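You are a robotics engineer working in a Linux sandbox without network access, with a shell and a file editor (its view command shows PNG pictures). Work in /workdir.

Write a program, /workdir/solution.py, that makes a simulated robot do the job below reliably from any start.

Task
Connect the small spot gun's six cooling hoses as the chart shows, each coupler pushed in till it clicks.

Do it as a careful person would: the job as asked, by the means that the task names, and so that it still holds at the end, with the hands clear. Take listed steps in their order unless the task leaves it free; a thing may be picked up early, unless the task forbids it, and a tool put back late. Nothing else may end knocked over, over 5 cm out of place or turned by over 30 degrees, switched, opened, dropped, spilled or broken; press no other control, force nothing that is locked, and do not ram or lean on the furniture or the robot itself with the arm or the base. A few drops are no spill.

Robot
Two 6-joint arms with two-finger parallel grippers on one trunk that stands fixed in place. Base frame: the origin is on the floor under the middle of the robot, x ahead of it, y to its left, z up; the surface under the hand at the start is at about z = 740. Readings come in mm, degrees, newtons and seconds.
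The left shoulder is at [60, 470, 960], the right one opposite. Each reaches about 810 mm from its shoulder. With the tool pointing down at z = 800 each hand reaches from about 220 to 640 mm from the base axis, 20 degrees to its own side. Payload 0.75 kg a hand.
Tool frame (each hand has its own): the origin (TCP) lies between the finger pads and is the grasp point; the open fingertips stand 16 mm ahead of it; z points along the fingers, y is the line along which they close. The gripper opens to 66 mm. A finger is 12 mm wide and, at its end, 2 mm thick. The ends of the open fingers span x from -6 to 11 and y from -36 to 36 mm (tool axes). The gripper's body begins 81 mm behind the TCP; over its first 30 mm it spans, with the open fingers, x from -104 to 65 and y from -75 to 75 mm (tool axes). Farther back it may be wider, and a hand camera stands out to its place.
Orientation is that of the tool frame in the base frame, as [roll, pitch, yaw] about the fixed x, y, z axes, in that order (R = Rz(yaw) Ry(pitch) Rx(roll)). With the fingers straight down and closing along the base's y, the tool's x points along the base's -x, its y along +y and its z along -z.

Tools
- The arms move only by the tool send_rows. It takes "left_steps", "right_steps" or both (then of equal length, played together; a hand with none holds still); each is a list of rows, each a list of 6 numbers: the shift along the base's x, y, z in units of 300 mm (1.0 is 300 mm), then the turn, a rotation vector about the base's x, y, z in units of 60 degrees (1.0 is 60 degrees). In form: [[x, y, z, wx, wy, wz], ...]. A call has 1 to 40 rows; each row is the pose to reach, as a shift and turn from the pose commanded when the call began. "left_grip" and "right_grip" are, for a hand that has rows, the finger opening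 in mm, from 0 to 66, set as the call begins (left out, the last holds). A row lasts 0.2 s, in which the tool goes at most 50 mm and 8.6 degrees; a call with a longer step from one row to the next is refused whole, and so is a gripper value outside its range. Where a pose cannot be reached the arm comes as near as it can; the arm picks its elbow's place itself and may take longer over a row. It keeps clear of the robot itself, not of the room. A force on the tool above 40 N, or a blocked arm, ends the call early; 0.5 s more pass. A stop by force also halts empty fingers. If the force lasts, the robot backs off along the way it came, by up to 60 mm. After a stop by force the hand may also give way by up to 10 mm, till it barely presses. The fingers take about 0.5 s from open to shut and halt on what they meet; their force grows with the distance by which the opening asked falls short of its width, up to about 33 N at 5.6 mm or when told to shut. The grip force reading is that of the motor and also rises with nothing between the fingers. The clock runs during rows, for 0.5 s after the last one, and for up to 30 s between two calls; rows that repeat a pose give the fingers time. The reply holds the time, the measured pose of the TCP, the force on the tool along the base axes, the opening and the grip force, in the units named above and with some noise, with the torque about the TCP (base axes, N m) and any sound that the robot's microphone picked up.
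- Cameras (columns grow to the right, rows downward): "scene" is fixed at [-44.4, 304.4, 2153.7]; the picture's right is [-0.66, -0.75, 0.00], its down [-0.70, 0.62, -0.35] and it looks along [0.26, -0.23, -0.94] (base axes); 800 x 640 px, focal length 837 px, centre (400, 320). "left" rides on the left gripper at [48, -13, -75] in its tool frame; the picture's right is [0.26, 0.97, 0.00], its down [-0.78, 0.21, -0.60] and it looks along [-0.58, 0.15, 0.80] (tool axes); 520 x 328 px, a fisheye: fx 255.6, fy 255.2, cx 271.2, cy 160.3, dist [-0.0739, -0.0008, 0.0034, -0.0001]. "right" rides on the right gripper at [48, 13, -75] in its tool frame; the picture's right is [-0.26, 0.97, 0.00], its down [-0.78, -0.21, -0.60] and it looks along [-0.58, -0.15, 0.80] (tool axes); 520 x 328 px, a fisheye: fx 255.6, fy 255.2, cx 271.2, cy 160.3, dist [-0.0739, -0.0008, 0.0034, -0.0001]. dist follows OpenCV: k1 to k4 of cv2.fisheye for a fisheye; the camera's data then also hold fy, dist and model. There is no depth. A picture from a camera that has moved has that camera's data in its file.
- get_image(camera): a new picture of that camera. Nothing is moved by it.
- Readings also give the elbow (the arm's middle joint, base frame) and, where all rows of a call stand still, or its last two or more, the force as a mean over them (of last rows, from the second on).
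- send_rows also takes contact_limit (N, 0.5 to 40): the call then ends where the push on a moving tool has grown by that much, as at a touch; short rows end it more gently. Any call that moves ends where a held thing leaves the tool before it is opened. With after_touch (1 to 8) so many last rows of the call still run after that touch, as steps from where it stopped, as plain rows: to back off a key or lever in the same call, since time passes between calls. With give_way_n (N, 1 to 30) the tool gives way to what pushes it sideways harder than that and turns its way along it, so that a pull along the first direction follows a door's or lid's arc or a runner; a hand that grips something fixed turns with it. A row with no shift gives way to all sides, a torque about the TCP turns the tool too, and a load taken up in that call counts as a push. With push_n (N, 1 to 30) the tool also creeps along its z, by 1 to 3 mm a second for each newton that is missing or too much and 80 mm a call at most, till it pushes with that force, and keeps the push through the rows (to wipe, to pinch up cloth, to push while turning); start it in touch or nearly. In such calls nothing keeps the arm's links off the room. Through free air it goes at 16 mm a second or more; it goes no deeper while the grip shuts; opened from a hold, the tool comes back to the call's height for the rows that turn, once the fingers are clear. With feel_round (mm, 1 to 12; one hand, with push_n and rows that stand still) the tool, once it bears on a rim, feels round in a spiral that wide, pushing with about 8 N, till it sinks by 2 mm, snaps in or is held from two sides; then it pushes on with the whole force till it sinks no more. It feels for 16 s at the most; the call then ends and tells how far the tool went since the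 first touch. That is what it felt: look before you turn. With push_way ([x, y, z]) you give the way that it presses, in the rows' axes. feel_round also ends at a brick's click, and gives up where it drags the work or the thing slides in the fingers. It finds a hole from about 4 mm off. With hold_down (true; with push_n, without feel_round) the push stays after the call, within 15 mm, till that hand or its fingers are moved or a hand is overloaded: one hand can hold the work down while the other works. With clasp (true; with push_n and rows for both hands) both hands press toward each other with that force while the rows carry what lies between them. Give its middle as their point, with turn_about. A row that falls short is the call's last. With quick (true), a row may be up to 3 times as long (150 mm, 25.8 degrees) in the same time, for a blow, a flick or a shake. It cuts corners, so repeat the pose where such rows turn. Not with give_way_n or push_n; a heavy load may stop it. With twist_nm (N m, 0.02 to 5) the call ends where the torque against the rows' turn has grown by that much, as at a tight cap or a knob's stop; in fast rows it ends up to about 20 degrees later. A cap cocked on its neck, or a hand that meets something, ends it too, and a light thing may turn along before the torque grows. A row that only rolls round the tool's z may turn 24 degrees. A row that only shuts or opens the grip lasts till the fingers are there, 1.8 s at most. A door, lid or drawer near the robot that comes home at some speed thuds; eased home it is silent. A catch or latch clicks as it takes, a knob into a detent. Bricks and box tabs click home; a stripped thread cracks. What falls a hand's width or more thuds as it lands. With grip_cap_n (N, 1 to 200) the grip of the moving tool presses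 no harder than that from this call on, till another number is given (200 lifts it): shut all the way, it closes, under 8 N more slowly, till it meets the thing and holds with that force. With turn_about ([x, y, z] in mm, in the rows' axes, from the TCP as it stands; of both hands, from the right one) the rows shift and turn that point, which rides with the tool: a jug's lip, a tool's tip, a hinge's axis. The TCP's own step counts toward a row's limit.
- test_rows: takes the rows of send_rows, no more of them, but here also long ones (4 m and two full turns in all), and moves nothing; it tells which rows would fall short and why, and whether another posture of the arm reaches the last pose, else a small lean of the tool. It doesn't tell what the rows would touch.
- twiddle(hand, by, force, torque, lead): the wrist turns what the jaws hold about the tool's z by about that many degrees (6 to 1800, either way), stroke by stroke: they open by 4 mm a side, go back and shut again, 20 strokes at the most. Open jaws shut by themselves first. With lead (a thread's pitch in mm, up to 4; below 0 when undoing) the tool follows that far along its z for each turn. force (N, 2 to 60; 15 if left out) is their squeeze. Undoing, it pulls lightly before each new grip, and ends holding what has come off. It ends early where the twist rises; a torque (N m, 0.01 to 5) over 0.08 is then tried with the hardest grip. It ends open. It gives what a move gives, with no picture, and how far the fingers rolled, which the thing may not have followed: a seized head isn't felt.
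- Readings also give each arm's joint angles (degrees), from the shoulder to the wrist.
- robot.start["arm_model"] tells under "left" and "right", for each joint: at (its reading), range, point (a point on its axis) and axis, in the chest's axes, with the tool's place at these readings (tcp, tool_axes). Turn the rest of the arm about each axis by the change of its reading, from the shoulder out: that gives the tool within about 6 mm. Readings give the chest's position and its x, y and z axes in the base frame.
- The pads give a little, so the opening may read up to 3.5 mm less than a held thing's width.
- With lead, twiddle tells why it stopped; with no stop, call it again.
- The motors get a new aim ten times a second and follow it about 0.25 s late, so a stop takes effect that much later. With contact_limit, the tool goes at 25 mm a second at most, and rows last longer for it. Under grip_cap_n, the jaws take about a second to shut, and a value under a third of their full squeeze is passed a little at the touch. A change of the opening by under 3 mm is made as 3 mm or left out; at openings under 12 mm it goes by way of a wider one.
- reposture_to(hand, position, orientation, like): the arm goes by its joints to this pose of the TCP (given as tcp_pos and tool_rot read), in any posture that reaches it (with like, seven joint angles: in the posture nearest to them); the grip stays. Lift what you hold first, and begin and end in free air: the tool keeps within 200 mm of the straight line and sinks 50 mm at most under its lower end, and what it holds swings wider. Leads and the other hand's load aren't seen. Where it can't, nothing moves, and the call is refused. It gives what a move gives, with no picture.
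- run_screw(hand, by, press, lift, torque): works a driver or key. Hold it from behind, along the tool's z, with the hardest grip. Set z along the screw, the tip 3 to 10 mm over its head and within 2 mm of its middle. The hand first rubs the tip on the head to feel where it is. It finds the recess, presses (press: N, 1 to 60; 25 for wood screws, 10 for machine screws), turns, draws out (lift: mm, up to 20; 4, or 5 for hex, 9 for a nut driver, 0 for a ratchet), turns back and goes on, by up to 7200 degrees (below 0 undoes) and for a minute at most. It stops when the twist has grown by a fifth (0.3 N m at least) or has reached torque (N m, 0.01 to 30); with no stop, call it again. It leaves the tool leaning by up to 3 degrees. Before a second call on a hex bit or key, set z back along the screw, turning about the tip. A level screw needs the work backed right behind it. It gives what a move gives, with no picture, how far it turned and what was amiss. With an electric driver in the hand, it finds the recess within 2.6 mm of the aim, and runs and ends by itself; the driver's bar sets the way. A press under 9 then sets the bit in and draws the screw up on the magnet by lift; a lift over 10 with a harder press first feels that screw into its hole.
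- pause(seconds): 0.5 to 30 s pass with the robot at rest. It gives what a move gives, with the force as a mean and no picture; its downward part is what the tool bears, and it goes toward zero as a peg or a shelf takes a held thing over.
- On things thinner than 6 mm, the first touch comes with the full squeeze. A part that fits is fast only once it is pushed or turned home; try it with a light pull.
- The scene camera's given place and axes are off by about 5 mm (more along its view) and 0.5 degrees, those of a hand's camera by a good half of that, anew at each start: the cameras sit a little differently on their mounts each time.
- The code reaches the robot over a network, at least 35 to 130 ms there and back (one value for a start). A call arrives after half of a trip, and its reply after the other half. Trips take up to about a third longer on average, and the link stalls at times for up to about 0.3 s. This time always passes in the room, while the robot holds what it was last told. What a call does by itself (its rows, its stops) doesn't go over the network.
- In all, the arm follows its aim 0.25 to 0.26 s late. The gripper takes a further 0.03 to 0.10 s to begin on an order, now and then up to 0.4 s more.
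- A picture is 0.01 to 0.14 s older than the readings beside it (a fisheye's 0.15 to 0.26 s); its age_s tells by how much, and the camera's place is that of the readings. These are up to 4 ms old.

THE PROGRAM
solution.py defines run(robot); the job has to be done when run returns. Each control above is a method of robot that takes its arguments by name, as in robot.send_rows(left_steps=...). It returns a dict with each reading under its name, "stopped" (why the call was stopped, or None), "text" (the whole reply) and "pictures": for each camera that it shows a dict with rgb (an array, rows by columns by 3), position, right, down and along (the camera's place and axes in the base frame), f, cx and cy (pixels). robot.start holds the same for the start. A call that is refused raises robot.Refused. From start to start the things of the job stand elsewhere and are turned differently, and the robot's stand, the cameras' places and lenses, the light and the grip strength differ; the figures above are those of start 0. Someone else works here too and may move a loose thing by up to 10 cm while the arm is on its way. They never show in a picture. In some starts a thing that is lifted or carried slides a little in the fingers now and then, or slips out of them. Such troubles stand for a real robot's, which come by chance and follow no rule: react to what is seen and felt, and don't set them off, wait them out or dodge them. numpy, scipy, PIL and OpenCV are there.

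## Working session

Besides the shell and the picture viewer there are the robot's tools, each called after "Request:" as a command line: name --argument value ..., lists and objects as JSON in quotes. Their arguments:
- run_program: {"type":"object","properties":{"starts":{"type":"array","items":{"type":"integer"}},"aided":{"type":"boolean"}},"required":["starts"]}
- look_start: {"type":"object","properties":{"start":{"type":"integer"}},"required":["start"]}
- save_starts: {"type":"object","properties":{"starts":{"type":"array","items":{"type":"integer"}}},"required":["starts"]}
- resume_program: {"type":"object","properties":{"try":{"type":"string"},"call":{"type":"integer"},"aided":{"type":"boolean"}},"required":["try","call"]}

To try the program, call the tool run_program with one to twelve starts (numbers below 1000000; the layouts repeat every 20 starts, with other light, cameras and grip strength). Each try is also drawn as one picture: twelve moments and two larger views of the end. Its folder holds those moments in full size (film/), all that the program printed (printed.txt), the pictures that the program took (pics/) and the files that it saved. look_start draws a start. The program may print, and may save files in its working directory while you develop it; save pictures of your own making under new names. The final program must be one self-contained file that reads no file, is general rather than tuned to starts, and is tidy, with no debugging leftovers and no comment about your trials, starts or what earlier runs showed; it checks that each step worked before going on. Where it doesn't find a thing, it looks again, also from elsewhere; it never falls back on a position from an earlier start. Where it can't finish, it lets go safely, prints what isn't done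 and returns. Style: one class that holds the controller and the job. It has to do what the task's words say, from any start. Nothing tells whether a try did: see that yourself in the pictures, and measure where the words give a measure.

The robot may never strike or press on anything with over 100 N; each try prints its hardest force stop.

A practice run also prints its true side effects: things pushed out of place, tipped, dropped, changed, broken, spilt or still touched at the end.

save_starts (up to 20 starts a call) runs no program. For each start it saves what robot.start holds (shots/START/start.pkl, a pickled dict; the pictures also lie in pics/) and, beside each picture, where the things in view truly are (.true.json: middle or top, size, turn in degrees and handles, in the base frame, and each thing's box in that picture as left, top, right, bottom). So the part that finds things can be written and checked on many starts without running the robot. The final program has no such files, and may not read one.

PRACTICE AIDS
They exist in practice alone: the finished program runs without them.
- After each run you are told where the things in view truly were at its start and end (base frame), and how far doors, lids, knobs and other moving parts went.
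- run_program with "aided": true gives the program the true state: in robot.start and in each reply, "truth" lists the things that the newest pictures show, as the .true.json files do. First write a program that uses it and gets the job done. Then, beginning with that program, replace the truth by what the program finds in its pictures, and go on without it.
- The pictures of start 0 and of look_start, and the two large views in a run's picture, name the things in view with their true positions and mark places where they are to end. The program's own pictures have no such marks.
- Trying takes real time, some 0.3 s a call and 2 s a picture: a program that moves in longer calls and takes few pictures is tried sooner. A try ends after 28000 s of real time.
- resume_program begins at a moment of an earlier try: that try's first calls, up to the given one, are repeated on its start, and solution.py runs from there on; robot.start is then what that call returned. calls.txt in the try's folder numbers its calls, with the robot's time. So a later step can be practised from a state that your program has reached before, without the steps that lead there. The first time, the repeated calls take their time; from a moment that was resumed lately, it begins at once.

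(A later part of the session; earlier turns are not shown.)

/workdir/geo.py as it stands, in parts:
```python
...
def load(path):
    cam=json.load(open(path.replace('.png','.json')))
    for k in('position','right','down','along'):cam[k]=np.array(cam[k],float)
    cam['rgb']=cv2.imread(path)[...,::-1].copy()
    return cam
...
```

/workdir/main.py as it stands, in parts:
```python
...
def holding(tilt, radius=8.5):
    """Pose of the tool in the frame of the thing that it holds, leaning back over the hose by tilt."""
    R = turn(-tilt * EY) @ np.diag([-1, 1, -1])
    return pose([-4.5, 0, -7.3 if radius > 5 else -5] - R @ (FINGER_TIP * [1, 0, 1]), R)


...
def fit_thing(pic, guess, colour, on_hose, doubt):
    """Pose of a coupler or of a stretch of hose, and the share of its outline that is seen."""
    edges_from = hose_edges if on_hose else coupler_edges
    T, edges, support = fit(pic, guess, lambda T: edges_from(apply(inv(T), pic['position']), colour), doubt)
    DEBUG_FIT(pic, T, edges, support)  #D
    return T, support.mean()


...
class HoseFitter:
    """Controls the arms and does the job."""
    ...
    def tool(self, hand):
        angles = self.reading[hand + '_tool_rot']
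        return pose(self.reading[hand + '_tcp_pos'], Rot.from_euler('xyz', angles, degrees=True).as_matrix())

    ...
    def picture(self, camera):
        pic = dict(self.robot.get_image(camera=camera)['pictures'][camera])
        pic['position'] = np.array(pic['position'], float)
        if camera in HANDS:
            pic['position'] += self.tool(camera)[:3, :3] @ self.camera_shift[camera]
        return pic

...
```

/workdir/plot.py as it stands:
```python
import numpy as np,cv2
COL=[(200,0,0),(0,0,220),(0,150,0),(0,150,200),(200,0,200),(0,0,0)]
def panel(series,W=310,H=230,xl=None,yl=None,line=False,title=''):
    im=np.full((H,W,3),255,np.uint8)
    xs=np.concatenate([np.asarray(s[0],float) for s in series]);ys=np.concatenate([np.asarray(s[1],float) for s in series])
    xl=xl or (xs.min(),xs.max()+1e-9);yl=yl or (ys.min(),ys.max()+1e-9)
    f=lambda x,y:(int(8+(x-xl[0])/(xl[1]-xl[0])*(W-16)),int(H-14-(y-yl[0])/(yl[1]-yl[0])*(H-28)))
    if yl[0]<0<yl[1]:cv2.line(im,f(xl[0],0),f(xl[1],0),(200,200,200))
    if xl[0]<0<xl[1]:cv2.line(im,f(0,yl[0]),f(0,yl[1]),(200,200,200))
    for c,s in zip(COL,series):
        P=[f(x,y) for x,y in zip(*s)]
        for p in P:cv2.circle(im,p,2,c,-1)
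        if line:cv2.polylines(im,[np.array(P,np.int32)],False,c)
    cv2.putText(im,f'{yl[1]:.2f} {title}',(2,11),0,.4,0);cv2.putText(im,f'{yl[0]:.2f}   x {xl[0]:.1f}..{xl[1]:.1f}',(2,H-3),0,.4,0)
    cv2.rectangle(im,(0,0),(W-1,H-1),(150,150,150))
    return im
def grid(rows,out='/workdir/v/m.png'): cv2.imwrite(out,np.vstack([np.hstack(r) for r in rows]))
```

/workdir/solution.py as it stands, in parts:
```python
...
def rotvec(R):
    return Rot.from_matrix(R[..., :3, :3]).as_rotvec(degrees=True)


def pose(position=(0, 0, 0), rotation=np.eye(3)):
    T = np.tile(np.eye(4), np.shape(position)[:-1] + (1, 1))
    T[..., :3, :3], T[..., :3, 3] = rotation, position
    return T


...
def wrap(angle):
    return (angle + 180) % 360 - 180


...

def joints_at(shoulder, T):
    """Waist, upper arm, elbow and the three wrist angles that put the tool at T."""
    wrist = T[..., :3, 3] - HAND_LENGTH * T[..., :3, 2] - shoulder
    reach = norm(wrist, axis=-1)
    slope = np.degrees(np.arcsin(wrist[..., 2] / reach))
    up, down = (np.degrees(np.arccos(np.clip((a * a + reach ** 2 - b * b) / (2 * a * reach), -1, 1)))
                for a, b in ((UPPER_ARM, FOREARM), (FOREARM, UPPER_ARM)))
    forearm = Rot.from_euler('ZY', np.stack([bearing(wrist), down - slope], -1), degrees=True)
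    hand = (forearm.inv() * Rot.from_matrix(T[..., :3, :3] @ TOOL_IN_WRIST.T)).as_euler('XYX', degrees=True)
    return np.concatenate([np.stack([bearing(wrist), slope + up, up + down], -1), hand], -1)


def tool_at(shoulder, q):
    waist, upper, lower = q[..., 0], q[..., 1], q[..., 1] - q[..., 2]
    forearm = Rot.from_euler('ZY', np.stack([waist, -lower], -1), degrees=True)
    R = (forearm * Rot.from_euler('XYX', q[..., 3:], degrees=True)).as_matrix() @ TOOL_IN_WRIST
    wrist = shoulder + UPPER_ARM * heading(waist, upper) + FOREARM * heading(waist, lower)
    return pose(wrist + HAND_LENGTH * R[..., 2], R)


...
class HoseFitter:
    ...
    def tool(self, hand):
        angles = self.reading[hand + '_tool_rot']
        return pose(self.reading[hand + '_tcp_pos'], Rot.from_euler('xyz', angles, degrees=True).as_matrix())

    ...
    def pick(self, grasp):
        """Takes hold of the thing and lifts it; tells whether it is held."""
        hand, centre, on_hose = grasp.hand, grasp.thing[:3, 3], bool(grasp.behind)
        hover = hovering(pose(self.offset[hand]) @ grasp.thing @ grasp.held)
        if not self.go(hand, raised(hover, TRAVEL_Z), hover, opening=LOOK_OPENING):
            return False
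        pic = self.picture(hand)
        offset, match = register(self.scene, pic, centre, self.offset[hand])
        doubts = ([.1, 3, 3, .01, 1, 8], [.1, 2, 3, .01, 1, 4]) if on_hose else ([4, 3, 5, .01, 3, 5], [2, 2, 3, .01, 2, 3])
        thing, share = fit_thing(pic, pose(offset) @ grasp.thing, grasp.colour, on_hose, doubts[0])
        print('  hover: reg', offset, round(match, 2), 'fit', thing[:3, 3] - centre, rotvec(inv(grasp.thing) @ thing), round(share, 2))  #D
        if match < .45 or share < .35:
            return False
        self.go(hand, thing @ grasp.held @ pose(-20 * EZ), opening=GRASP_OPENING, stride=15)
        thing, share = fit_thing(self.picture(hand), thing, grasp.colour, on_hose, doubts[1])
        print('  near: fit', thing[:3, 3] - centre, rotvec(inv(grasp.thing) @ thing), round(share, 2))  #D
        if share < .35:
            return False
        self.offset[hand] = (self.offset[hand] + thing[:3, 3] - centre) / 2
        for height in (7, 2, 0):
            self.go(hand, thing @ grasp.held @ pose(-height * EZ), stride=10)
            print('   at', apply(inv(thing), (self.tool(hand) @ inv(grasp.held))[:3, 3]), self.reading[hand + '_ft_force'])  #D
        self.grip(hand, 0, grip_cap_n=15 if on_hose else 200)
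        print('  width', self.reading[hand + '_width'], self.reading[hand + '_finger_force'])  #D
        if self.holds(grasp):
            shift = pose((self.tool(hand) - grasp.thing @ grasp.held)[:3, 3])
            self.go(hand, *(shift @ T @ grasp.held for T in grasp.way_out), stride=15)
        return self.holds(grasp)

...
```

Request:
run_program --starts '[0]'

```text
start 0: the program ran to its end; ended at 605 s after 481 calls; force stops 23, the hardest at 40 N; side effects: none; picture: runs/011_start0/film.png
truly, at the start (base frame, mm): blue cooling hose middle [222.0, -67.0, 745.0]; blue hose coupler middle [222.0, 183.0, 748.0], turned 0.0 degrees; blue hose coupler middle [221.0, -317.0, 748.0], turned 0.0 degrees; blue cooling hose middle [270.0, 31.0, 745.0]; blue hose coupler middle [269.0, 281.0, 748.0], turned 0.0 degrees; blue hose coupler middle [271.0, -220.0, 748.0], turned 0.0 degrees; blue cooling hose middle [326.0, -33.0, 745.0]; blue hose coupler middle [322.0, 217.0, 748.0], turned 1.0 degrees; blue hose coupler middle [330.0, -283.0, 748.0], turned 1.0 degrees; red cooling hose middle [348.0, 70.0, 745.0]; red hose coupler middle [349.0, 320.0, 748.0], turned 0.0 degrees; red hose coupler middle [348.0, -180.0, 748.0], turned 0.0 degrees; red cooling hose middle [399.0, -112.0, 747.0]; red hose coupler middle [468.0, 127.0, 749.0], turned -110.0 degrees; red hose coupler middle [356.0, -358.0, 748.0], turned -7.0 degrees; red cooling hose middle [429.0, 132.0, 745.0]
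truly, at the end (base frame, mm): blue cooling hose middle [222.0, -67.0, 745.0]; blue hose coupler middle [222.0, 183.0, 748.0], turned 0.0 degrees; blue hose coupler middle [221.0, -317.0, 748.0], turned 0.0 degrees; blue cooling hose middle [270.0, 31.0, 745.0]; blue hose coupler middle [269.0, 281.0, 748.0], turned 0.0 degrees; blue hose coupler middle [271.0, -220.0, 748.0], turned 0.0 degrees; blue cooling hose middle [326.0, -33.0, 745.0]; blue hose coupler middle [322.0, 217.0, 748.0], turned 1.0 degrees; blue hose coupler middle [330.0, -283.0, 748.0], turned 1.0 degrees; red cooling hose middle [348.0, 70.0, 745.0]; red hose coupler middle [349.0, 320.0, 748.0], turned 0.0 degrees; red hose coupler middle [348.0, -180.0, 748.0], turned 0.0 degrees; red cooling hose middle [389.0, -122.0, 747.0]; red hose coupler middle [456.0, 118.0, 749.0], turned -20.0 degrees; red hose coupler middle [339.0, -367.0, 749.0], turned 171.0 degrees; red cooling hose middle [382.0, 133.0, 748.0]
.8  -0.3] 0.64 socket [10.1  7.3 -0.6] [3.6 3.2 1.2] 97 tip [-15.5  -0.4  -0.8]
   tip [-12.1  -0.8  -2.3] [7.8, 9.9, 2.5] 0 
   tip [-9.6  0.4  1.6] [-8.6, -9.8, 1.4] 0 
   tip [-7.8 -0.1  0.5] [-19.2, -21.0, 0.4] 0 
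   tip [-4.5 -0.3 -0.7] [-16.1, -16.6, -0.9] 0 
   tip [-2.  -0.5  0.7] [-18.6, -20.1, -0.3] 0 
   tip [ 2.2  3.7 16.1] [-27.0, -28.4, 4.3] 0 
   !! 527.8 right ['stopped in row 2 (right hand): the force on the tool passed its limit at 40 N (the readings are from after the stop); the commanded pose is now the measured one']
   tip [ 3.2  6.  24.7] [-17.3, -19.1, 1.0] 0 
  sight: slip [-1.  -0.2  0.8] [  0.  -20.4  -0.3] 0.58 socket [10.6  7.2 -0.5] [3.7 3.  1.2] 109 tip [-14.8   0.1   0.8]
   tip [-11.4   0.   -1.5] [-18.7, -20.7, 0.4] 0 
   tip [-9.4  0.1 -1.2] [-18.9, -21.5, 0.1] 0 
   tip [-6.8  0.  -0.5] [-17.0, -17.9, 0.4] 0 
   tip [-4.3  0.2  0.9] [-18.3, -19.6, 0.5] 0 
   tip [-1.5 -0.7  0.5] [-20.7, -20.1, 0.4] 0 
   tip [ 0.8 -0.1 -0. ] [-20.0, -20.3, 0.1] 0 
   tip [ 2.6 -1.7  1. ] [-19.0, -20.5, -0.2] 0.2 
   tip [ 3.9 -0.  -0. ] [-17.2, -18.3, 0.4] 1.0 
   !! 543.8 right ['stopped in row 2 (right hand): the force on the tool passed its limit at 40 N (the readings are from after the stop); the commanded pose is now the measured one']
   tip [ 3.   3.4 11.8] [-21.2, -21.2, 0.6] 0.5 
  FAILED
  blue [-57, -45, -45, -45] [[((254, 276), 0.86), ((258, -223), 0.81)], [((208, 178), 0.85), ((208, -321), 0.81)], [((307, 212), 0.85), ((316, -286), 0.81)]] 
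  red [-65, -52, -52, -51] [[((333, 314), 0.94), ((334, -182), 0.89)], [((405, 376), 0.93), ((436, -119), 0.83)], [((337, -372), 0.85), ((451, 109), 0.86)]] 
== 4 t=568 real=1062 (43, 'left', 'red', array([405., 376.]), 'yaw', 88, 'behind', 0, 'tilt', 20, 'gc', 0, '->', None, array([277.3, 357.2]))
  hover: reg [19.7 -8.7 -3.8] 0.84 fit [18.3 -2.2 -4. ] [-0.   2.3  2.6] 0.89
  near: fit [18.3 -1.1 -2.8] [-0.   2.1  2.2] 0.83
   at [1.1 1.3 6.2] [-8.7, 1.4, 6.4]
   at [ 0.3 -1.1  1.3] [-3.4, 1.4, 5.3]
   at [ 0.4 -1.4  0.8] [12.1, 1.0, 9.0]
  width 15.5 32.3
  blue [-57, -45, -45, -44] [[((254, 276), 0.84), ((258, -223), 0.81)], [((208, 178), 0.85), ((208, -321), 0.81)], [((307, 212), 0.85), ((316, -286), 0.82)]] 
  red [-65, -51, -51, -50] [[((333, 315), 0.94), ((334, -182), 0.88)], [((326, -370), 0.89), ((440, 114), 0.88)], [((280, 362), 0.94), ((441, -106), 0.85)]] 
== 5 t=604 real=1106 (14, 'left', 'red', array([280., 362.]), 'yaw', 110, 'behind', 0, 'tilt', 20, 'gc', 0, '->', 'B', 0)
```

```bash
cd /workdir/runs/011_start0; cut -c1-190 printed.txt | head -90; grep -n "==" printed.txt
```

```text
gun [470.5  88.  802. ] 0.25 0.76897454
band [0.2 1.  0.5 0.2 0.  0.2] sag [-0.2 -0.7 -1.3  0.3  0.3 -0.7]
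left fingers [0.1 1.7 3.3] 0.85
left socket [13.7  7.3 -3.8] [-0.8  1.6  2.3] 111.0
band [-0.   0.9  0.4  0.4  0.1 -0.4] sag [-0.2 -0.8 -1.2  0.   0.3  0. ]
right fingers [ 1.8 -1.6  1.7] 0.8
right socket [ 5.9  4.7 -5.3] [ 2.2  2.5 -0.2] 135.0
  blue [-57, -45, -45, -45] [[((254, 276), 0.86), ((258, -223), 0.81)], [((208, 178), 0.85), ((208, -321), 0.81)], [((308, 212), 0.84), ((316, -286), 0.81)]] 
  red [-67, -53, -53, -53] [[((333, 315), 0.94), ((334, -182), 0.87)], [((405, 376), 0.94), ((436, -118), 0.85)], [((452, 124), 0.9), ((342, -360), 0.87)]] 
== 1 t=37 real=30 (11, 'right', 'red', array([ 342.5, -360.5]), 'yaw', -97, 'behind', 0, 'tilt', 20, 'gc', 0, '->', '4', 0)
  hover: reg [ 3.9  4.7 -5.3] 0.91 fit [  3.4   4.4 -11.1] [ 0.   0.3 -1.5] 0.91
  near: fit [ 5.1  3.6 -8.6] [ 0.   0.5 -1.6] 0.79
   at [-3.2  0.7  8. ] [1.8, 1.5, 5.4]
   at [-1.2  0.1  1.7] [0.8, 0.8, 8.3]
   at [-1.   0.3  1.7] [-0.3, 3.1, 10.5]
  width 15.5 32.5
  sight: slip [-0.6 -0.2  0.2] [-0.   2.1 -0.3] 0.76 socket [ 9.4  3.8 -4.9] [2.4 3.  0.8] 89 tip [-26.1  -7.3   0.3]
  sight: slip [-0.9 -0.2  0.8] [-0.   2.1 -0.4] 0.75 socket [ 9.7  3.7 -4.2] [2.4 3.  1. ] 93 tip [-13.9  -0.3  -0.9]
   tip [-11.    0.1   0.3] [-12.3, -17.2, 1.1] 0 
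   tip [-8.8  0.4  0.3] [-12.1, -16.3, -0.1] 0 
   tip [-6.5  0.1  0.1] [-13.2, -17.0, 1.3] 0 
   tip [-3.4 -0.  -0.2] [-12.4, -17.5, 0.6] 0 
   tip [-1.  -0.3  0.6] [-12.4, -17.0, 1.5] 0 
   tip [1.2 0.2 0.4] [-12.7, -17.0, 1.3] 0.1 
   tip [ 3.7 -0.1  0.4] [-14.0, -17.6, 0.7] 0.5 
   tip [ 5.2 -0.3 -0.1] [-15.0, -19.6, 3.2] 0.6 
   tip [ 7.3 -0.  -0.1] [-18.7, -23.4, 4.1] 1.5 
   tip [ 9.7 -0.3  0.2] [-11.7, -10.0, 7.4] 2.0 
   tip [10.4 -0.1  0.2] [-22.3, -25.3, 6.3] 2.2 
   tip [11.3 -0.3 -0.5] [-22.1, -23.7, 8.6] 4.0 
   !! 76.8 right ['stopped in row 2 (right hand): the force on the tool passed its limit at 40 N (the readings are from after the stop); the commanded pose is now the measured one']
   tip [11.4 -0.2 -0.9] [-0.3, 1.1, 1.6] 5.7 
  sight: slip [-0.8 -0.4  1.4] [-0.  -1.6 -0.4] 0.72 socket [ 9.7  3.8 -4.3] [2.4 3.  0.9] 89 tip [-15.2  -0.2   4.1]
   tip [-11.    1.2   5.9] [-12.1, -16.8, 1.6] 0 
   tip [-9.5  1.1  0.4] [-12.4, -15.0, 1.0] 0 
   tip [-6.2 -0.3  0.1] [-14.2, -18.4, 1.2] 0 
   tip [-3.9 -0.2 -0.2] [-14.1, -17.5, 1.4] 0 
   tip [-1.4 -0.1  0.5] [-13.3, -18.1, 1.4] 0 
   tip [ 1.9 -1.2  0.4] [-14.3, -18.9, 0.5] 0 
   tip [ 2.6 -0.6 -1.2] [-13.9, -18.8, 1.8] 0 
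   tip [ 2.7 -0.4 -1.2] [-13.1, -16.2, 1.2] 0.2 
   tip [ 2.6 -0.7 -1.2] [-14.3, -16.5, 0.4] 0.9 
   tip [4.4 0.5 1.4] [-15.8, -18.6, 0.7] 1.9 
   tip [5.8 0.3 1.2] [-18.2, -20.4, 3.4] 0.9 
   tip [7.4 0.2 1. ] [-19.7, -23.7, 5.9] 2.0 
   tip [9.2 0.2 1.2] [-12.5, -13.4, 6.1] 3.0 
   tip [10.5  0.2  0.6] [-22.8, -25.4, 6.7] 3.8 
   tip [11.5  0.2 -0.4] [-23.4, -24.4, 7.2] 5.0 
   tip [11.7  0.3 -0.8] [-27.0, -27.6, 9.0] 6.5 
   !! 99.8 right ['stopped in row 2 (right hand): the force on the tool passed its limit at 40 N (the readings are from after the stop); the commanded pose is now the measured one']
   tip [11.6  0.2 -0.9] [-4.4, -5.8, 1.3] 8.9 
  sight: slip [-0.2  0.1  0.9] [-0.  -8.1  0.4] 0.76 socket [ 9.4  4.9 -4.8] [2.6 3.  1.1] 95 tip [-14.3  -0.7   3.7]
   tip [-11.    0.2   0.2] [-15.0, -19.4, 0.6] 0 
   tip [-7.7 -0.6 -0.2] [-16.5, -18.5, 1.1] 0 
   tip [-5.3  0.5 -0.1] [-16.2, -19.7, 0.8] 0 
   tip [-1.8 -0.9  0.4] [-15.6, -20.7, 0.9] 0 
   tip [-2.1  0.6 -0.6] [-16.4, -21.2, 0.6] 0 
   tip [-0.  -0.4  0.3] [-11.2, -13.3, 1.7] 0 
   tip [ 2.4  1.5 -0.5] [-18.6, -21.2, 1.0] 0.4 
   tip [ 2.5 -1.6 -5.6] [13.5, 18.1, -4.9] 0.6 
   tip [ 2.3 -0.3 -1.2] [-14.8, -16.6, -1.3] 1.3 
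   tip [3.6 0.1 1.5] [-11.9, -14.0, -1.2] 2.3 
   tip [4.8 0.5 1. ] [-19.9, -23.5, -0.7] 1.9 
   tip [7.3 0.8 0.9] [1.4, 5.6, 5.8] 3.2 
   tip [8.8 0.9 0.9] [-22.8, -24.7, 1.3] 3.3 
   tip [11.   1.3 -1.1] [2.3, 9.5, 11.4] 4.4 
   tip [10.6  1.  -1.1] [-25.5, -25.2, 1.8] 4.7 
   tip [10.7  1.1 -1.2] [-28.7, -26.9, 1.5] 7.6 
   tip [11.   1.1 -1.3] [-29.5, -25.2, 3.6] 10.1 
   !! 124.3 right ['stopped in row 2 (right hand): the force on the tool passed its limit at 40 N (the readings are from after the stop); the commanded pose is now the measured one']
   tip [10.9  1.5 -1.2] [10.4, 14.0, 2.8] 12.4 
  sight: slip [0.2 0.6 1.7] [ -0.1 -16.9   1. ] 0.69 socket [10.   7.3 -3.9] [3.1 3.  1.4] 105 tip [-14.3   0.3   3.6]
   tip [-12.6  -1.7  -3.5] [-12.5, -15.8, 0.5] 0 
   !! 133.8 right ['stopped in row 2 (right hand): the force on the tool passed its limit at 40 N (the readings are from after the stop); the commanded pose is now the measured one']
   tip [-4.7 10.4 48.1] [-13.4, -15.6, 3.9] 0 
  sight: slip [ 0.3 -0.1  1.6] [  0.  -18.8   0.6] 0.72 socket [ 9.9  7.2 -2.3] [3.4 2.9 1.4] 104 tip [-14.1   0.4   0.2]
   tip [-12.4  -0.7  -0.1] [-18.9, -20.9, 0.5] 0 
   tip [-10.7  -0.2  -1.5] [-18.4, -20.9, 0.2] 0 
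   tip [-8.3 -0.9  0.9] [-17.1, -19.2, 0.8] 0 
   !! 144.0 right ['stopped in row 2 (right hand): the force on the tool passed its limit at 40 N (the readings are from after the stop); the commanded pose is now the measured one']
   tip [-4.4  4.7 25.8] [4.9, 6.0, 0.7] 0 
  sight: slip [ 0.3 -0.2  1.8] [  0.  -19.1   0.6] 0.64 socket [10.   7.  -1.5] [3.5 2.8 1.1] 98 tip [-16.3  -1.3  -4. ]
   tip [-12.6  -0.4   1.6] [-19.0, -21.4, -0.3] 0 
   tip [-11.   1.   0.] [-13.1, -14.2, 1.7] 0 
   tip [-9.  -0.5 -0.6] [-19.2, -21.0, 0.7] 0 
   tip [-5.7 -0.7  0.2] [0.7, 2.7, 2.9] 0 
   tip [-1.1  3.6 16.4] [-25.8, -29.3, 4.3] 0 
   tip [ -3.9  -4.6 -17.4] [5.0, 4.3, 2.9] 0 
   tip [0.9 1.  8.3] [0.4, -0.9, 4.3] 0 
   !! 158.1 right ['stopped in row 2 (right hand): the force on the tool passed its limit at 40 N (the readings are from after the stop); the commanded pose is now the measured one']
10:== 1 t=37 real=30 (11, 'right', 'red', array([ 342.5, -360.5]), 'yaw', -97, 'behind', 0, 'tilt', 20, 'gc', 0, '->', '4', 0)
122:== 2 t=220 real=380 (24, 'right', 'red', array([ 343., -366.]), 'yaw', -96, 'behind', 0, 'tilt', 20, 'gc', 16, '->', '4', 0)
227:== 3 t=395 real=727 (41, 'right', 'red', array([ 338.5, -368.5]), 'yaw', -93, 'behind', 0, 'tilt', 20, 'gc', 32, '->', '4', 0)
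330:== 4 t=568 real=1062 (43, 'left', 'red', array([405., 376.]), 'yaw', 88, 'behind', 0, 'tilt', 20, 'gc', 0, '->', None, array([277.3, 357.2]))
339:== 5 t=604 real=1106 (14, 'left', 'red', array([280., 362.]), 'yaw', 110, 'behind', 0, 'tilt', 20, 'gc', 0, '->', 'B', 0)
```

```bash
cd /workdir; cat > t10.py <<'E'
from solution import *
import pickle,sys
from plot import *
D=pickle.load(open(sys.argv[1],'rb'));sh=D['state']['shoulder']
def jac(S,q):
    T=tool_at(S,q);Ts=tool_at(S,q+.01*np.eye(6))
    return np.hstack([(Ts-T)[:,:3,3]/1000,np.radians(rotvec(Ts@inv(T)))]).T/np.radians(.01)
rows=[]
prev={}
for cyc,h,cmd,side,r in D['log']:
    T=pose(r[h+'_tcp_pos'],Rot.from_euler('xyz',r[h+'_tool_rot'],degrees=True).as_matrix())
    q=joints_at(sh[h],T);lead=wrap(joints_at(sh[h],cmd)-q)
    tau=-jac(sh[h],q).T@np.r_[r[h+'_ft_force'],r[h+'_torque']]
    dq=q-prev.get(h,q);prev[h]=q
    if not r['stopped'] and q[2]>22: rows.append((h=='left',q,lead,tau,dq,r['t']))
np.set_printoptions(precision=2)
L=np.array([r[2] for r in rows]);Tq=np.array([r[3] for r in rows]);Q=np.array([r[1] for r in rows]);dQ=np.array([r[4] for r in rows])
im=np.full((760,1800,3),255,np.uint8)
for j in range(6):
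    x0,y0=j%3*600,j//3*380
    a,b=L[:,j],Tq[:,j];ra=np.percentile(a,[1,99])+[-.2,.2];rb=np.percentile(b,[1,99])+[-.05,.05]
    for r,u,v in zip(rows,a,b):
        c=(0,0,255) if r[4][j]>.15 else (255,0,0) if r[4][j]<-.15 else (0,160,0)
        cv2.circle(im,(int(x0+20+560*(u-ra[0])/np.ptp(ra)),int(y0+360-340*(v-rb[0])/np.ptp(rb))),5 if r[0] else 2,c,1)
    cv2.putText(im,f'j{j} lead {ra} tau {rb} slope {np.polyfit(a,b,1)}',(x0+5,y0+15),0,.45,0);cv2.rectangle(im,(x0,y0),(x0+600,y0+380),0)
cv2.imwrite('v/a.png',im)
E
python3 t10.py runs/011_start0/log.pkl
```

```text
(no output)
```

View /workdir/v/a.png

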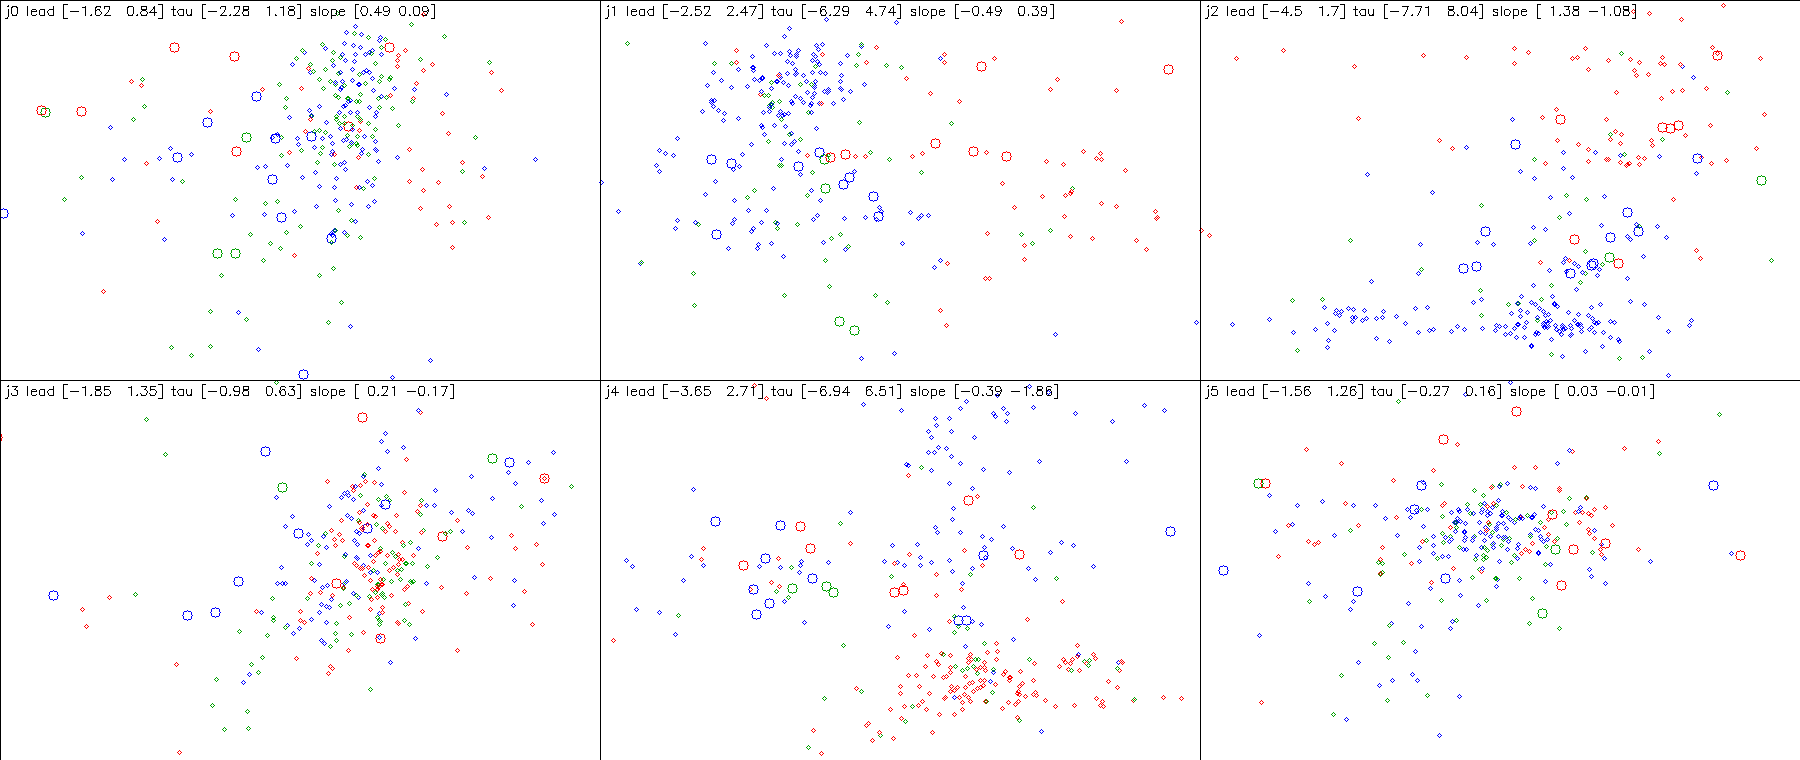

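```bash
cd /workdir; cat > t11.py <<'E'
from solution import *
import pickle,sys
D=pickle.load(open(sys.argv[1],'rb'));sh=D['state']['shoulder']
np.set_printoptions(precision=2,floatmode='fixed',sign=' ')
prev={}
for cyc,h,cmd,side,r in D['log'][int(sys.argv[2]):int(sys.argv[3])]:
    T=pose(r[h+'_tcp_pos'],Rot.from_euler('xyz',r[h+'_tool_rot'],degrees=True).as_matrix())
    q=joints_at(sh[h],T);lead=wrap(joints_at(sh[h],cmd)-q)
    dq=q-prev.get(h,q);prev[h]=q
    print(f"{r['t']:6.1f}",h[0],'dq',' '.join(f'{v:6.1f}' for v in dq),'| lead',' '.join(f'{v:5.2f}' for v in lead),'| d',' '.join(f'{v:5.1f}' for v in (cmd-T)[:3,3]),'| F',' '.join(f'{v:5.1f}' for v in r[h+'_ft_force']),'M',' '.join(f'{v:5.2f}' for v in r[h+'_torque']))
E
python3 t11.py runs/011_start0/log.pkl 0 42
```

```text
   4.0 l dq    0.0    0.0    0.0    0.0    0.0    0.0 | lead -1.50 -0.69  1.50  0.85 -1.69 -1.36 | d   2.5  -0.0  -9.8 | F  -1.8  -3.0   5.0 M -0.15  0.31  0.05
   8.6 r dq    0.0    0.0    0.0    0.0    0.0    0.0 | lead  1.93 -0.12  1.61 -1.18 -1.87  1.75 | d   2.0   0.3  -8.8 | F  -5.3   4.7  -7.4 M -0.12 -0.26 -0.08
  13.6 l dq  -76.0  -50.9   -3.1   26.5  -60.6  -93.9 | lead -0.34 -1.66 -1.23 -0.04  0.48 -0.58 | d   1.2  -4.0  -5.9 | F   1.8  -1.9   5.7 M  0.24  0.18  0.11
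  14.7 l dq    3.6    0.6   -0.9    0.8    4.1    2.7 | lead -0.18  0.70 -1.56  0.10  0.89 -0.06 | d   6.5  -6.2  11.9 | F   0.8  -0.9  -9.6 M -0.39 -0.07  0.01
  15.9 l dq   -4.1   -3.2   -3.4   -4.1   -3.9   -3.1 | lead -0.47 -1.71 -1.80  0.13  0.29 -0.87 | d   3.4  -8.0  -3.8 | F  -6.3   8.3   3.1 M  0.34  0.11  0.03
  17.1 l dq    3.8    3.6    3.4    4.0    4.3    3.2 | lead  0.00  0.29 -0.73  0.56  0.31 -0.43 | d   4.4  -2.2   5.7 | F   8.4  -8.9  -6.0 M -0.36 -0.11 -0.02
  18.1 l dq   -2.0   -2.2   -1.7   -1.4   -2.4   -2.2 | lead -0.25 -1.53 -1.66 -0.26  0.19 -0.42 | d   3.9  -7.0  -3.1 | F  -6.3   8.3   3.3 M  0.32  0.06  0.05
  22.7 l dq   74.6   51.5    5.4  -25.7   57.8   93.1 | lead -1.35 -0.51 -0.09  0.94 -0.43 -1.33 | d   2.5   0.7  -1.0 | F  -4.9  -4.7  -7.9 M  0.14 -0.25  0.06
  27.5 r dq   83.2  -57.2  -12.6  -26.4  -56.6   98.9 | lead -0.12 -1.11 -0.69  0.21  0.50 -0.49 | d   1.1  -0.3  -5.4 | F   1.7   1.9   4.3 M -0.24  0.12 -0.16
  28.7 r dq   -0.6    1.5   -1.1    4.1    5.3   -1.3 | lead -0.24  0.38 -1.47 -0.13  0.46  0.14 | d   7.0   5.3   9.9 | F  -0.4  -0.7  -8.4 M  0.23 -0.12  0.16
  29.8 r dq   -3.9   -4.5   -4.0   -4.5   -4.7   -3.4 | lead -0.17 -1.67 -1.64 -0.35  0.25  0.38 | d   5.9   3.4  -5.0 | F  -5.8  -6.1   3.7 M -0.20  0.15 -0.12
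  31.0 r dq    4.4    4.1    3.6    3.4    4.5    5.2 | lead -0.24  0.18 -0.78  0.44  0.41 -0.36 | d   3.0   2.2   4.6 | F   9.1   9.8  -4.9 M  0.23 -0.20  0.19
  32.0 r dq   -2.2   -1.8   -1.1   -1.6   -2.4   -2.8 | lead -0.51 -2.04 -2.30  0.27  0.35 -0.61 | d   8.6   4.9  -4.9 | F  -8.4  -7.8   2.7 M -0.19  0.19 -0.17
  37.0 r dq  -80.5   57.5   14.1   25.4   53.9  -96.3 | lead  1.18 -0.85  0.82 -1.34 -1.84  1.02 | d   4.1  -3.6  -6.8 | F  -4.3   4.5  -7.8 M -0.17 -0.25 -0.04
  47.4 r dq   65.8  -60.2   -4.1  -21.8  -40.5  174.9 | lead -0.78 -1.26 -0.34  1.19 -1.29 -1.26 | d   1.3   0.7  -8.1 | F   3.4   1.3   4.8 M -0.13  0.21 -0.12
  49.0 r dq   -5.0   -3.0    1.6    1.2   -5.7   -0.9 | lead -0.68 -1.38 -0.06  1.10 -1.58 -1.17 | d  -0.4  -0.0  -9.4 | F   1.2   3.4   3.8 M -0.23  0.18 -0.02
  50.3 r dq   -0.5   -1.3    0.7   -1.6   -2.1    0.2 | lead -0.96 -1.52  0.04  1.12 -1.82 -1.06 | d  -0.7  -1.6 -10.5 | F   1.8   1.5   5.4 M -0.17  0.22 -0.09
  51.3 r dq   -0.6   -0.8    0.3    0.3   -1.3    0.2 | lead -0.86 -1.56  0.01  1.14 -1.61 -0.95 | d  -1.5  -1.6 -10.4 | F   0.8   0.8   8.3 M -0.03  0.11  0.05
  52.3 r dq    0.2   -0.0    0.1   -0.5   -0.0    0.5 | lead -1.01 -1.87 -0.02  0.97 -1.70 -1.21 | d  -1.5  -2.9 -12.0 | F  -0.3   3.1  10.5 M  0.22  0.15 -0.06
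  53.4 r dq    0.2   -0.0    0.2    0.3    0.2   -0.2 | lead -1.25 -1.85 -0.22  0.65 -1.93 -0.98 | d   1.5  -3.2 -11.6 | F  -2.8   4.8  15.4 M  0.08  0.30 -0.12
  56.2 r dq    0.1   15.1   -2.6    3.2   16.1   -7.3 | lead -0.90  0.51 -0.63  1.07 -1.04 -1.19 | d   6.8   2.7   3.3 | F   0.1   1.4  -7.8 M  0.13 -0.20  0.07
  61.6 r dq   24.3  -34.6  -51.9   -1.6   -5.8  -74.4 | lead  0.08 -1.50 -2.15  0.00  1.06 -0.15 | d   2.1   3.5  -3.8 | F  -0.1  -2.2   2.9 M -0.19  0.20 -0.11
  62.9 r dq   -0.0   -1.7   -3.6    0.8    1.0   -1.2 | lead -0.24 -1.79 -3.34  0.19  1.73 -0.57 | d   6.0   3.8  -0.8 | F -11.3 -16.6   1.5 M  0.23 -0.15  0.10
  63.8 r dq   -0.9   -0.7   -0.9    0.3    0.1   -1.1 | lead -0.15 -1.65 -3.21  0.15  1.68 -0.38 | d   5.3   4.0  -0.1 | F -12.1 -16.7   1.9 M  0.10 -0.12  0.04
  65.0 r dq   -0.2   -0.2   -0.7    0.1    0.2   -0.4 | lead -0.14 -1.68 -3.22  0.22  1.75 -0.51 | d   4.9   3.8  -0.5 | F -12.3 -17.2   1.1 M  0.26 -0.24  0.11
  66.0 r dq   -0.2   -0.4   -0.8    0.2    0.4   -0.3 | lead -0.21 -1.62 -3.03  0.22  1.55 -0.72 | d   5.2   3.3  -0.8 | F -12.1 -16.3  -0.1 M  0.18 -0.23  0.07
  67.0 r dq   -0.2   -0.2   -0.3    0.1   -0.0   -0.9 | lead -0.21 -1.70 -3.18  0.20  1.62 -0.33 | d   5.4   3.4  -0.9 | F -13.2 -17.0   1.3 M  0.20 -0.19  0.06
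  68.0 r dq   -0.2   -0.6   -1.1   -0.0    0.6   -0.2 | lead -0.18 -1.53 -2.88  0.23  1.41 -0.10 | d   4.8   3.3  -0.6 | F -12.4 -17.5   0.6 M  0.23 -0.16  0.09
  68.9 r dq   -0.2   -0.2   -0.6    0.1    0.3   -0.1 | lead -0.15 -1.69 -3.07  0.19  1.49 -0.20 | d   4.8   3.6  -1.3 | F -12.4 -17.0   1.5 M  0.20 -0.20  0.07
  69.9 r dq   -0.1   -0.4   -0.8    0.1    0.3   -0.3 | lead -0.21 -1.70 -3.02  0.20  1.39 -0.31 | d   5.2   3.2  -1.7 | F -12.7 -17.0   1.3 M  0.20 -0.24  0.09
  70.9 r dq   -0.2   -0.3   -0.6    0.1    0.2   -0.3 | lead -0.21 -1.74 -3.03  0.20  1.34 -0.37 | d   5.2   3.3  -2.0 | F -14.0 -17.6   0.7 M  0.22 -0.20  0.08
  71.9 r dq   -0.1   -0.6   -1.0    0.2    0.8   -0.1 | lead -0.29 -1.60 -2.70  0.15  0.78 -0.63 | d   6.0   3.2  -2.0 | F -15.0 -19.6   3.2 M  0.14 -0.23  0.01
  72.8 r dq   -0.2   -0.3   -0.5    0.2    0.1   -0.4 | lead -0.28 -1.59 -2.62 -0.25  0.51 -0.69 | d   7.2   3.1  -1.8 | F -18.7 -23.4   4.1 M  0.15 -0.27 -0.08
  73.8 r dq   -0.2   -0.0   -0.0   -0.0   -0.3   -0.5 | lead -0.24 -1.82 -3.06 -0.44  0.82 -0.59 | d   7.8   3.3  -1.9 | F -11.7 -10.0   7.4 M -0.31  0.15 -0.30
  74.8 r dq   -0.1   -0.3   -0.7    0.2    0.5   -0.1 | lead -0.34 -2.01 -3.31 -0.27  0.86 -0.71 | d   8.4   3.2  -2.6 | F -22.3 -25.3   6.3 M  0.13 -0.28 -0.19
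  75.8 r dq   -0.0   -0.2   -0.2   -0.2    0.0    0.0 | lead -0.47 -2.17 -3.69 -0.57  0.89 -0.99 | d  10.9   2.8  -1.9 | F -22.1 -23.7   8.6 M -0.21  0.07 -0.32
  76.8 r dq    0.0   -0.4   -0.7    0.1    0.6   -0.0 | lead -0.65 -2.18 -3.75 -0.51  0.51 -1.33 | d  13.0   2.9  -1.5 | F  -0.3   1.1   1.6 M  0.21 -0.14  0.00
  77.5 r dq    0.0   -0.8   -1.6    0.3    1.5    0.0 | lead -0.19 -0.76 -1.28 -0.06 -0.11 -0.14 | d   4.3   2.2  -0.6 | F -23.1 -27.7   2.9 M  0.16 -0.17  0.11
  78.9 r dq    0.2    0.5    1.1   -0.7   -1.0    0.7 | lead  0.32  1.00  0.51  0.20 -0.12  0.25 | d  -2.8   3.0   7.5 | F  13.5  16.1  -2.5 M -0.17  0.25 -0.05
  80.9 r dq    2.8    4.3    9.4   -0.6   -3.6    3.6 | lead  0.21  1.99  0.89 -0.38 -0.37  0.30 | d   0.0   2.4  15.8 | F  12.7  18.5  -5.2 M -0.25  0.22 -0.09
  82.1 r dq   -0.1    0.2   -1.3   -0.9    0.5   -0.4 | lead -0.16  1.95  0.19 -0.11 -0.06  0.11 | d   3.7   2.1  19.1 | F  -1.2  -1.9  -7.9 M  0.28 -0.05  0.05
  83.0 r dq   -0.6    0.0    0.0    0.5   -0.1   -0.2 | lead -0.24 -0.39 -0.45  0.31  0.30 -0.29 | d   1.4  -1.0  -1.9 | F  -7.8 -11.5   0.8 M  0.09 -0.12  0.05
```

```bash
cd /workdir; sed -n 30,48p runs/011_start0/calls.txt | tr '\n' ';'; cp solution.py sol_dev.py; cat > solution.py <<'E'
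import sys;sys.path.insert(0,'/workdir')
from sol_dev import *
def run(robot):
    f=HoseFitter(robot);h='right';T0=f.tool(h)
    def show(r):
        f.reading=r;T=f.tool(h)
        print(r['t'],(T-T0)[:3,3],rotvec(T@inv(T0)),r[h+'_ft_force'],r[h+'_torque'],[l[:60] for l in r['text'].split('\n') if l.startswith(('heard','stopped','the '))])
    show(robot.start)
    for n in (10,16,22,28):
        show(robot.send_rows(right_steps=[[0]*6]*8,push_n=n,push_way=[1,0,0]))
        if 'snap' in f.reading['text'] or f.reading['stopped']:break
    pic=f.picture(h);W,s=fit_thing(pic,f.tool(h)@inv(holding(20)),'red',False,[4,4,5,.01,6,2]);print(rotvec(holding(20)@inv(f.tool(h))@W))
E
```

```text
30 62.9 s send_rows;31 63.8 s send_rows;32 63.9 s get_image;33 65.0 s send_rows;34 66.0 s send_rows;35 67.0 s send_rows;36 68.0 s send_rows;37 68.9 s send_rows;38 69.9 s send_rows;39 70.9 s send_rows;40 71.9 s send_rows;41 72.8 s send_rows;42 73.8 s send_rows;43 74.8 s send_rows;44 75.8 s send_rows;45 76.8 s send_rows;46 77.5 s send_rows;47 78.9 s send_rows;48 80.9 s send_rows;
```

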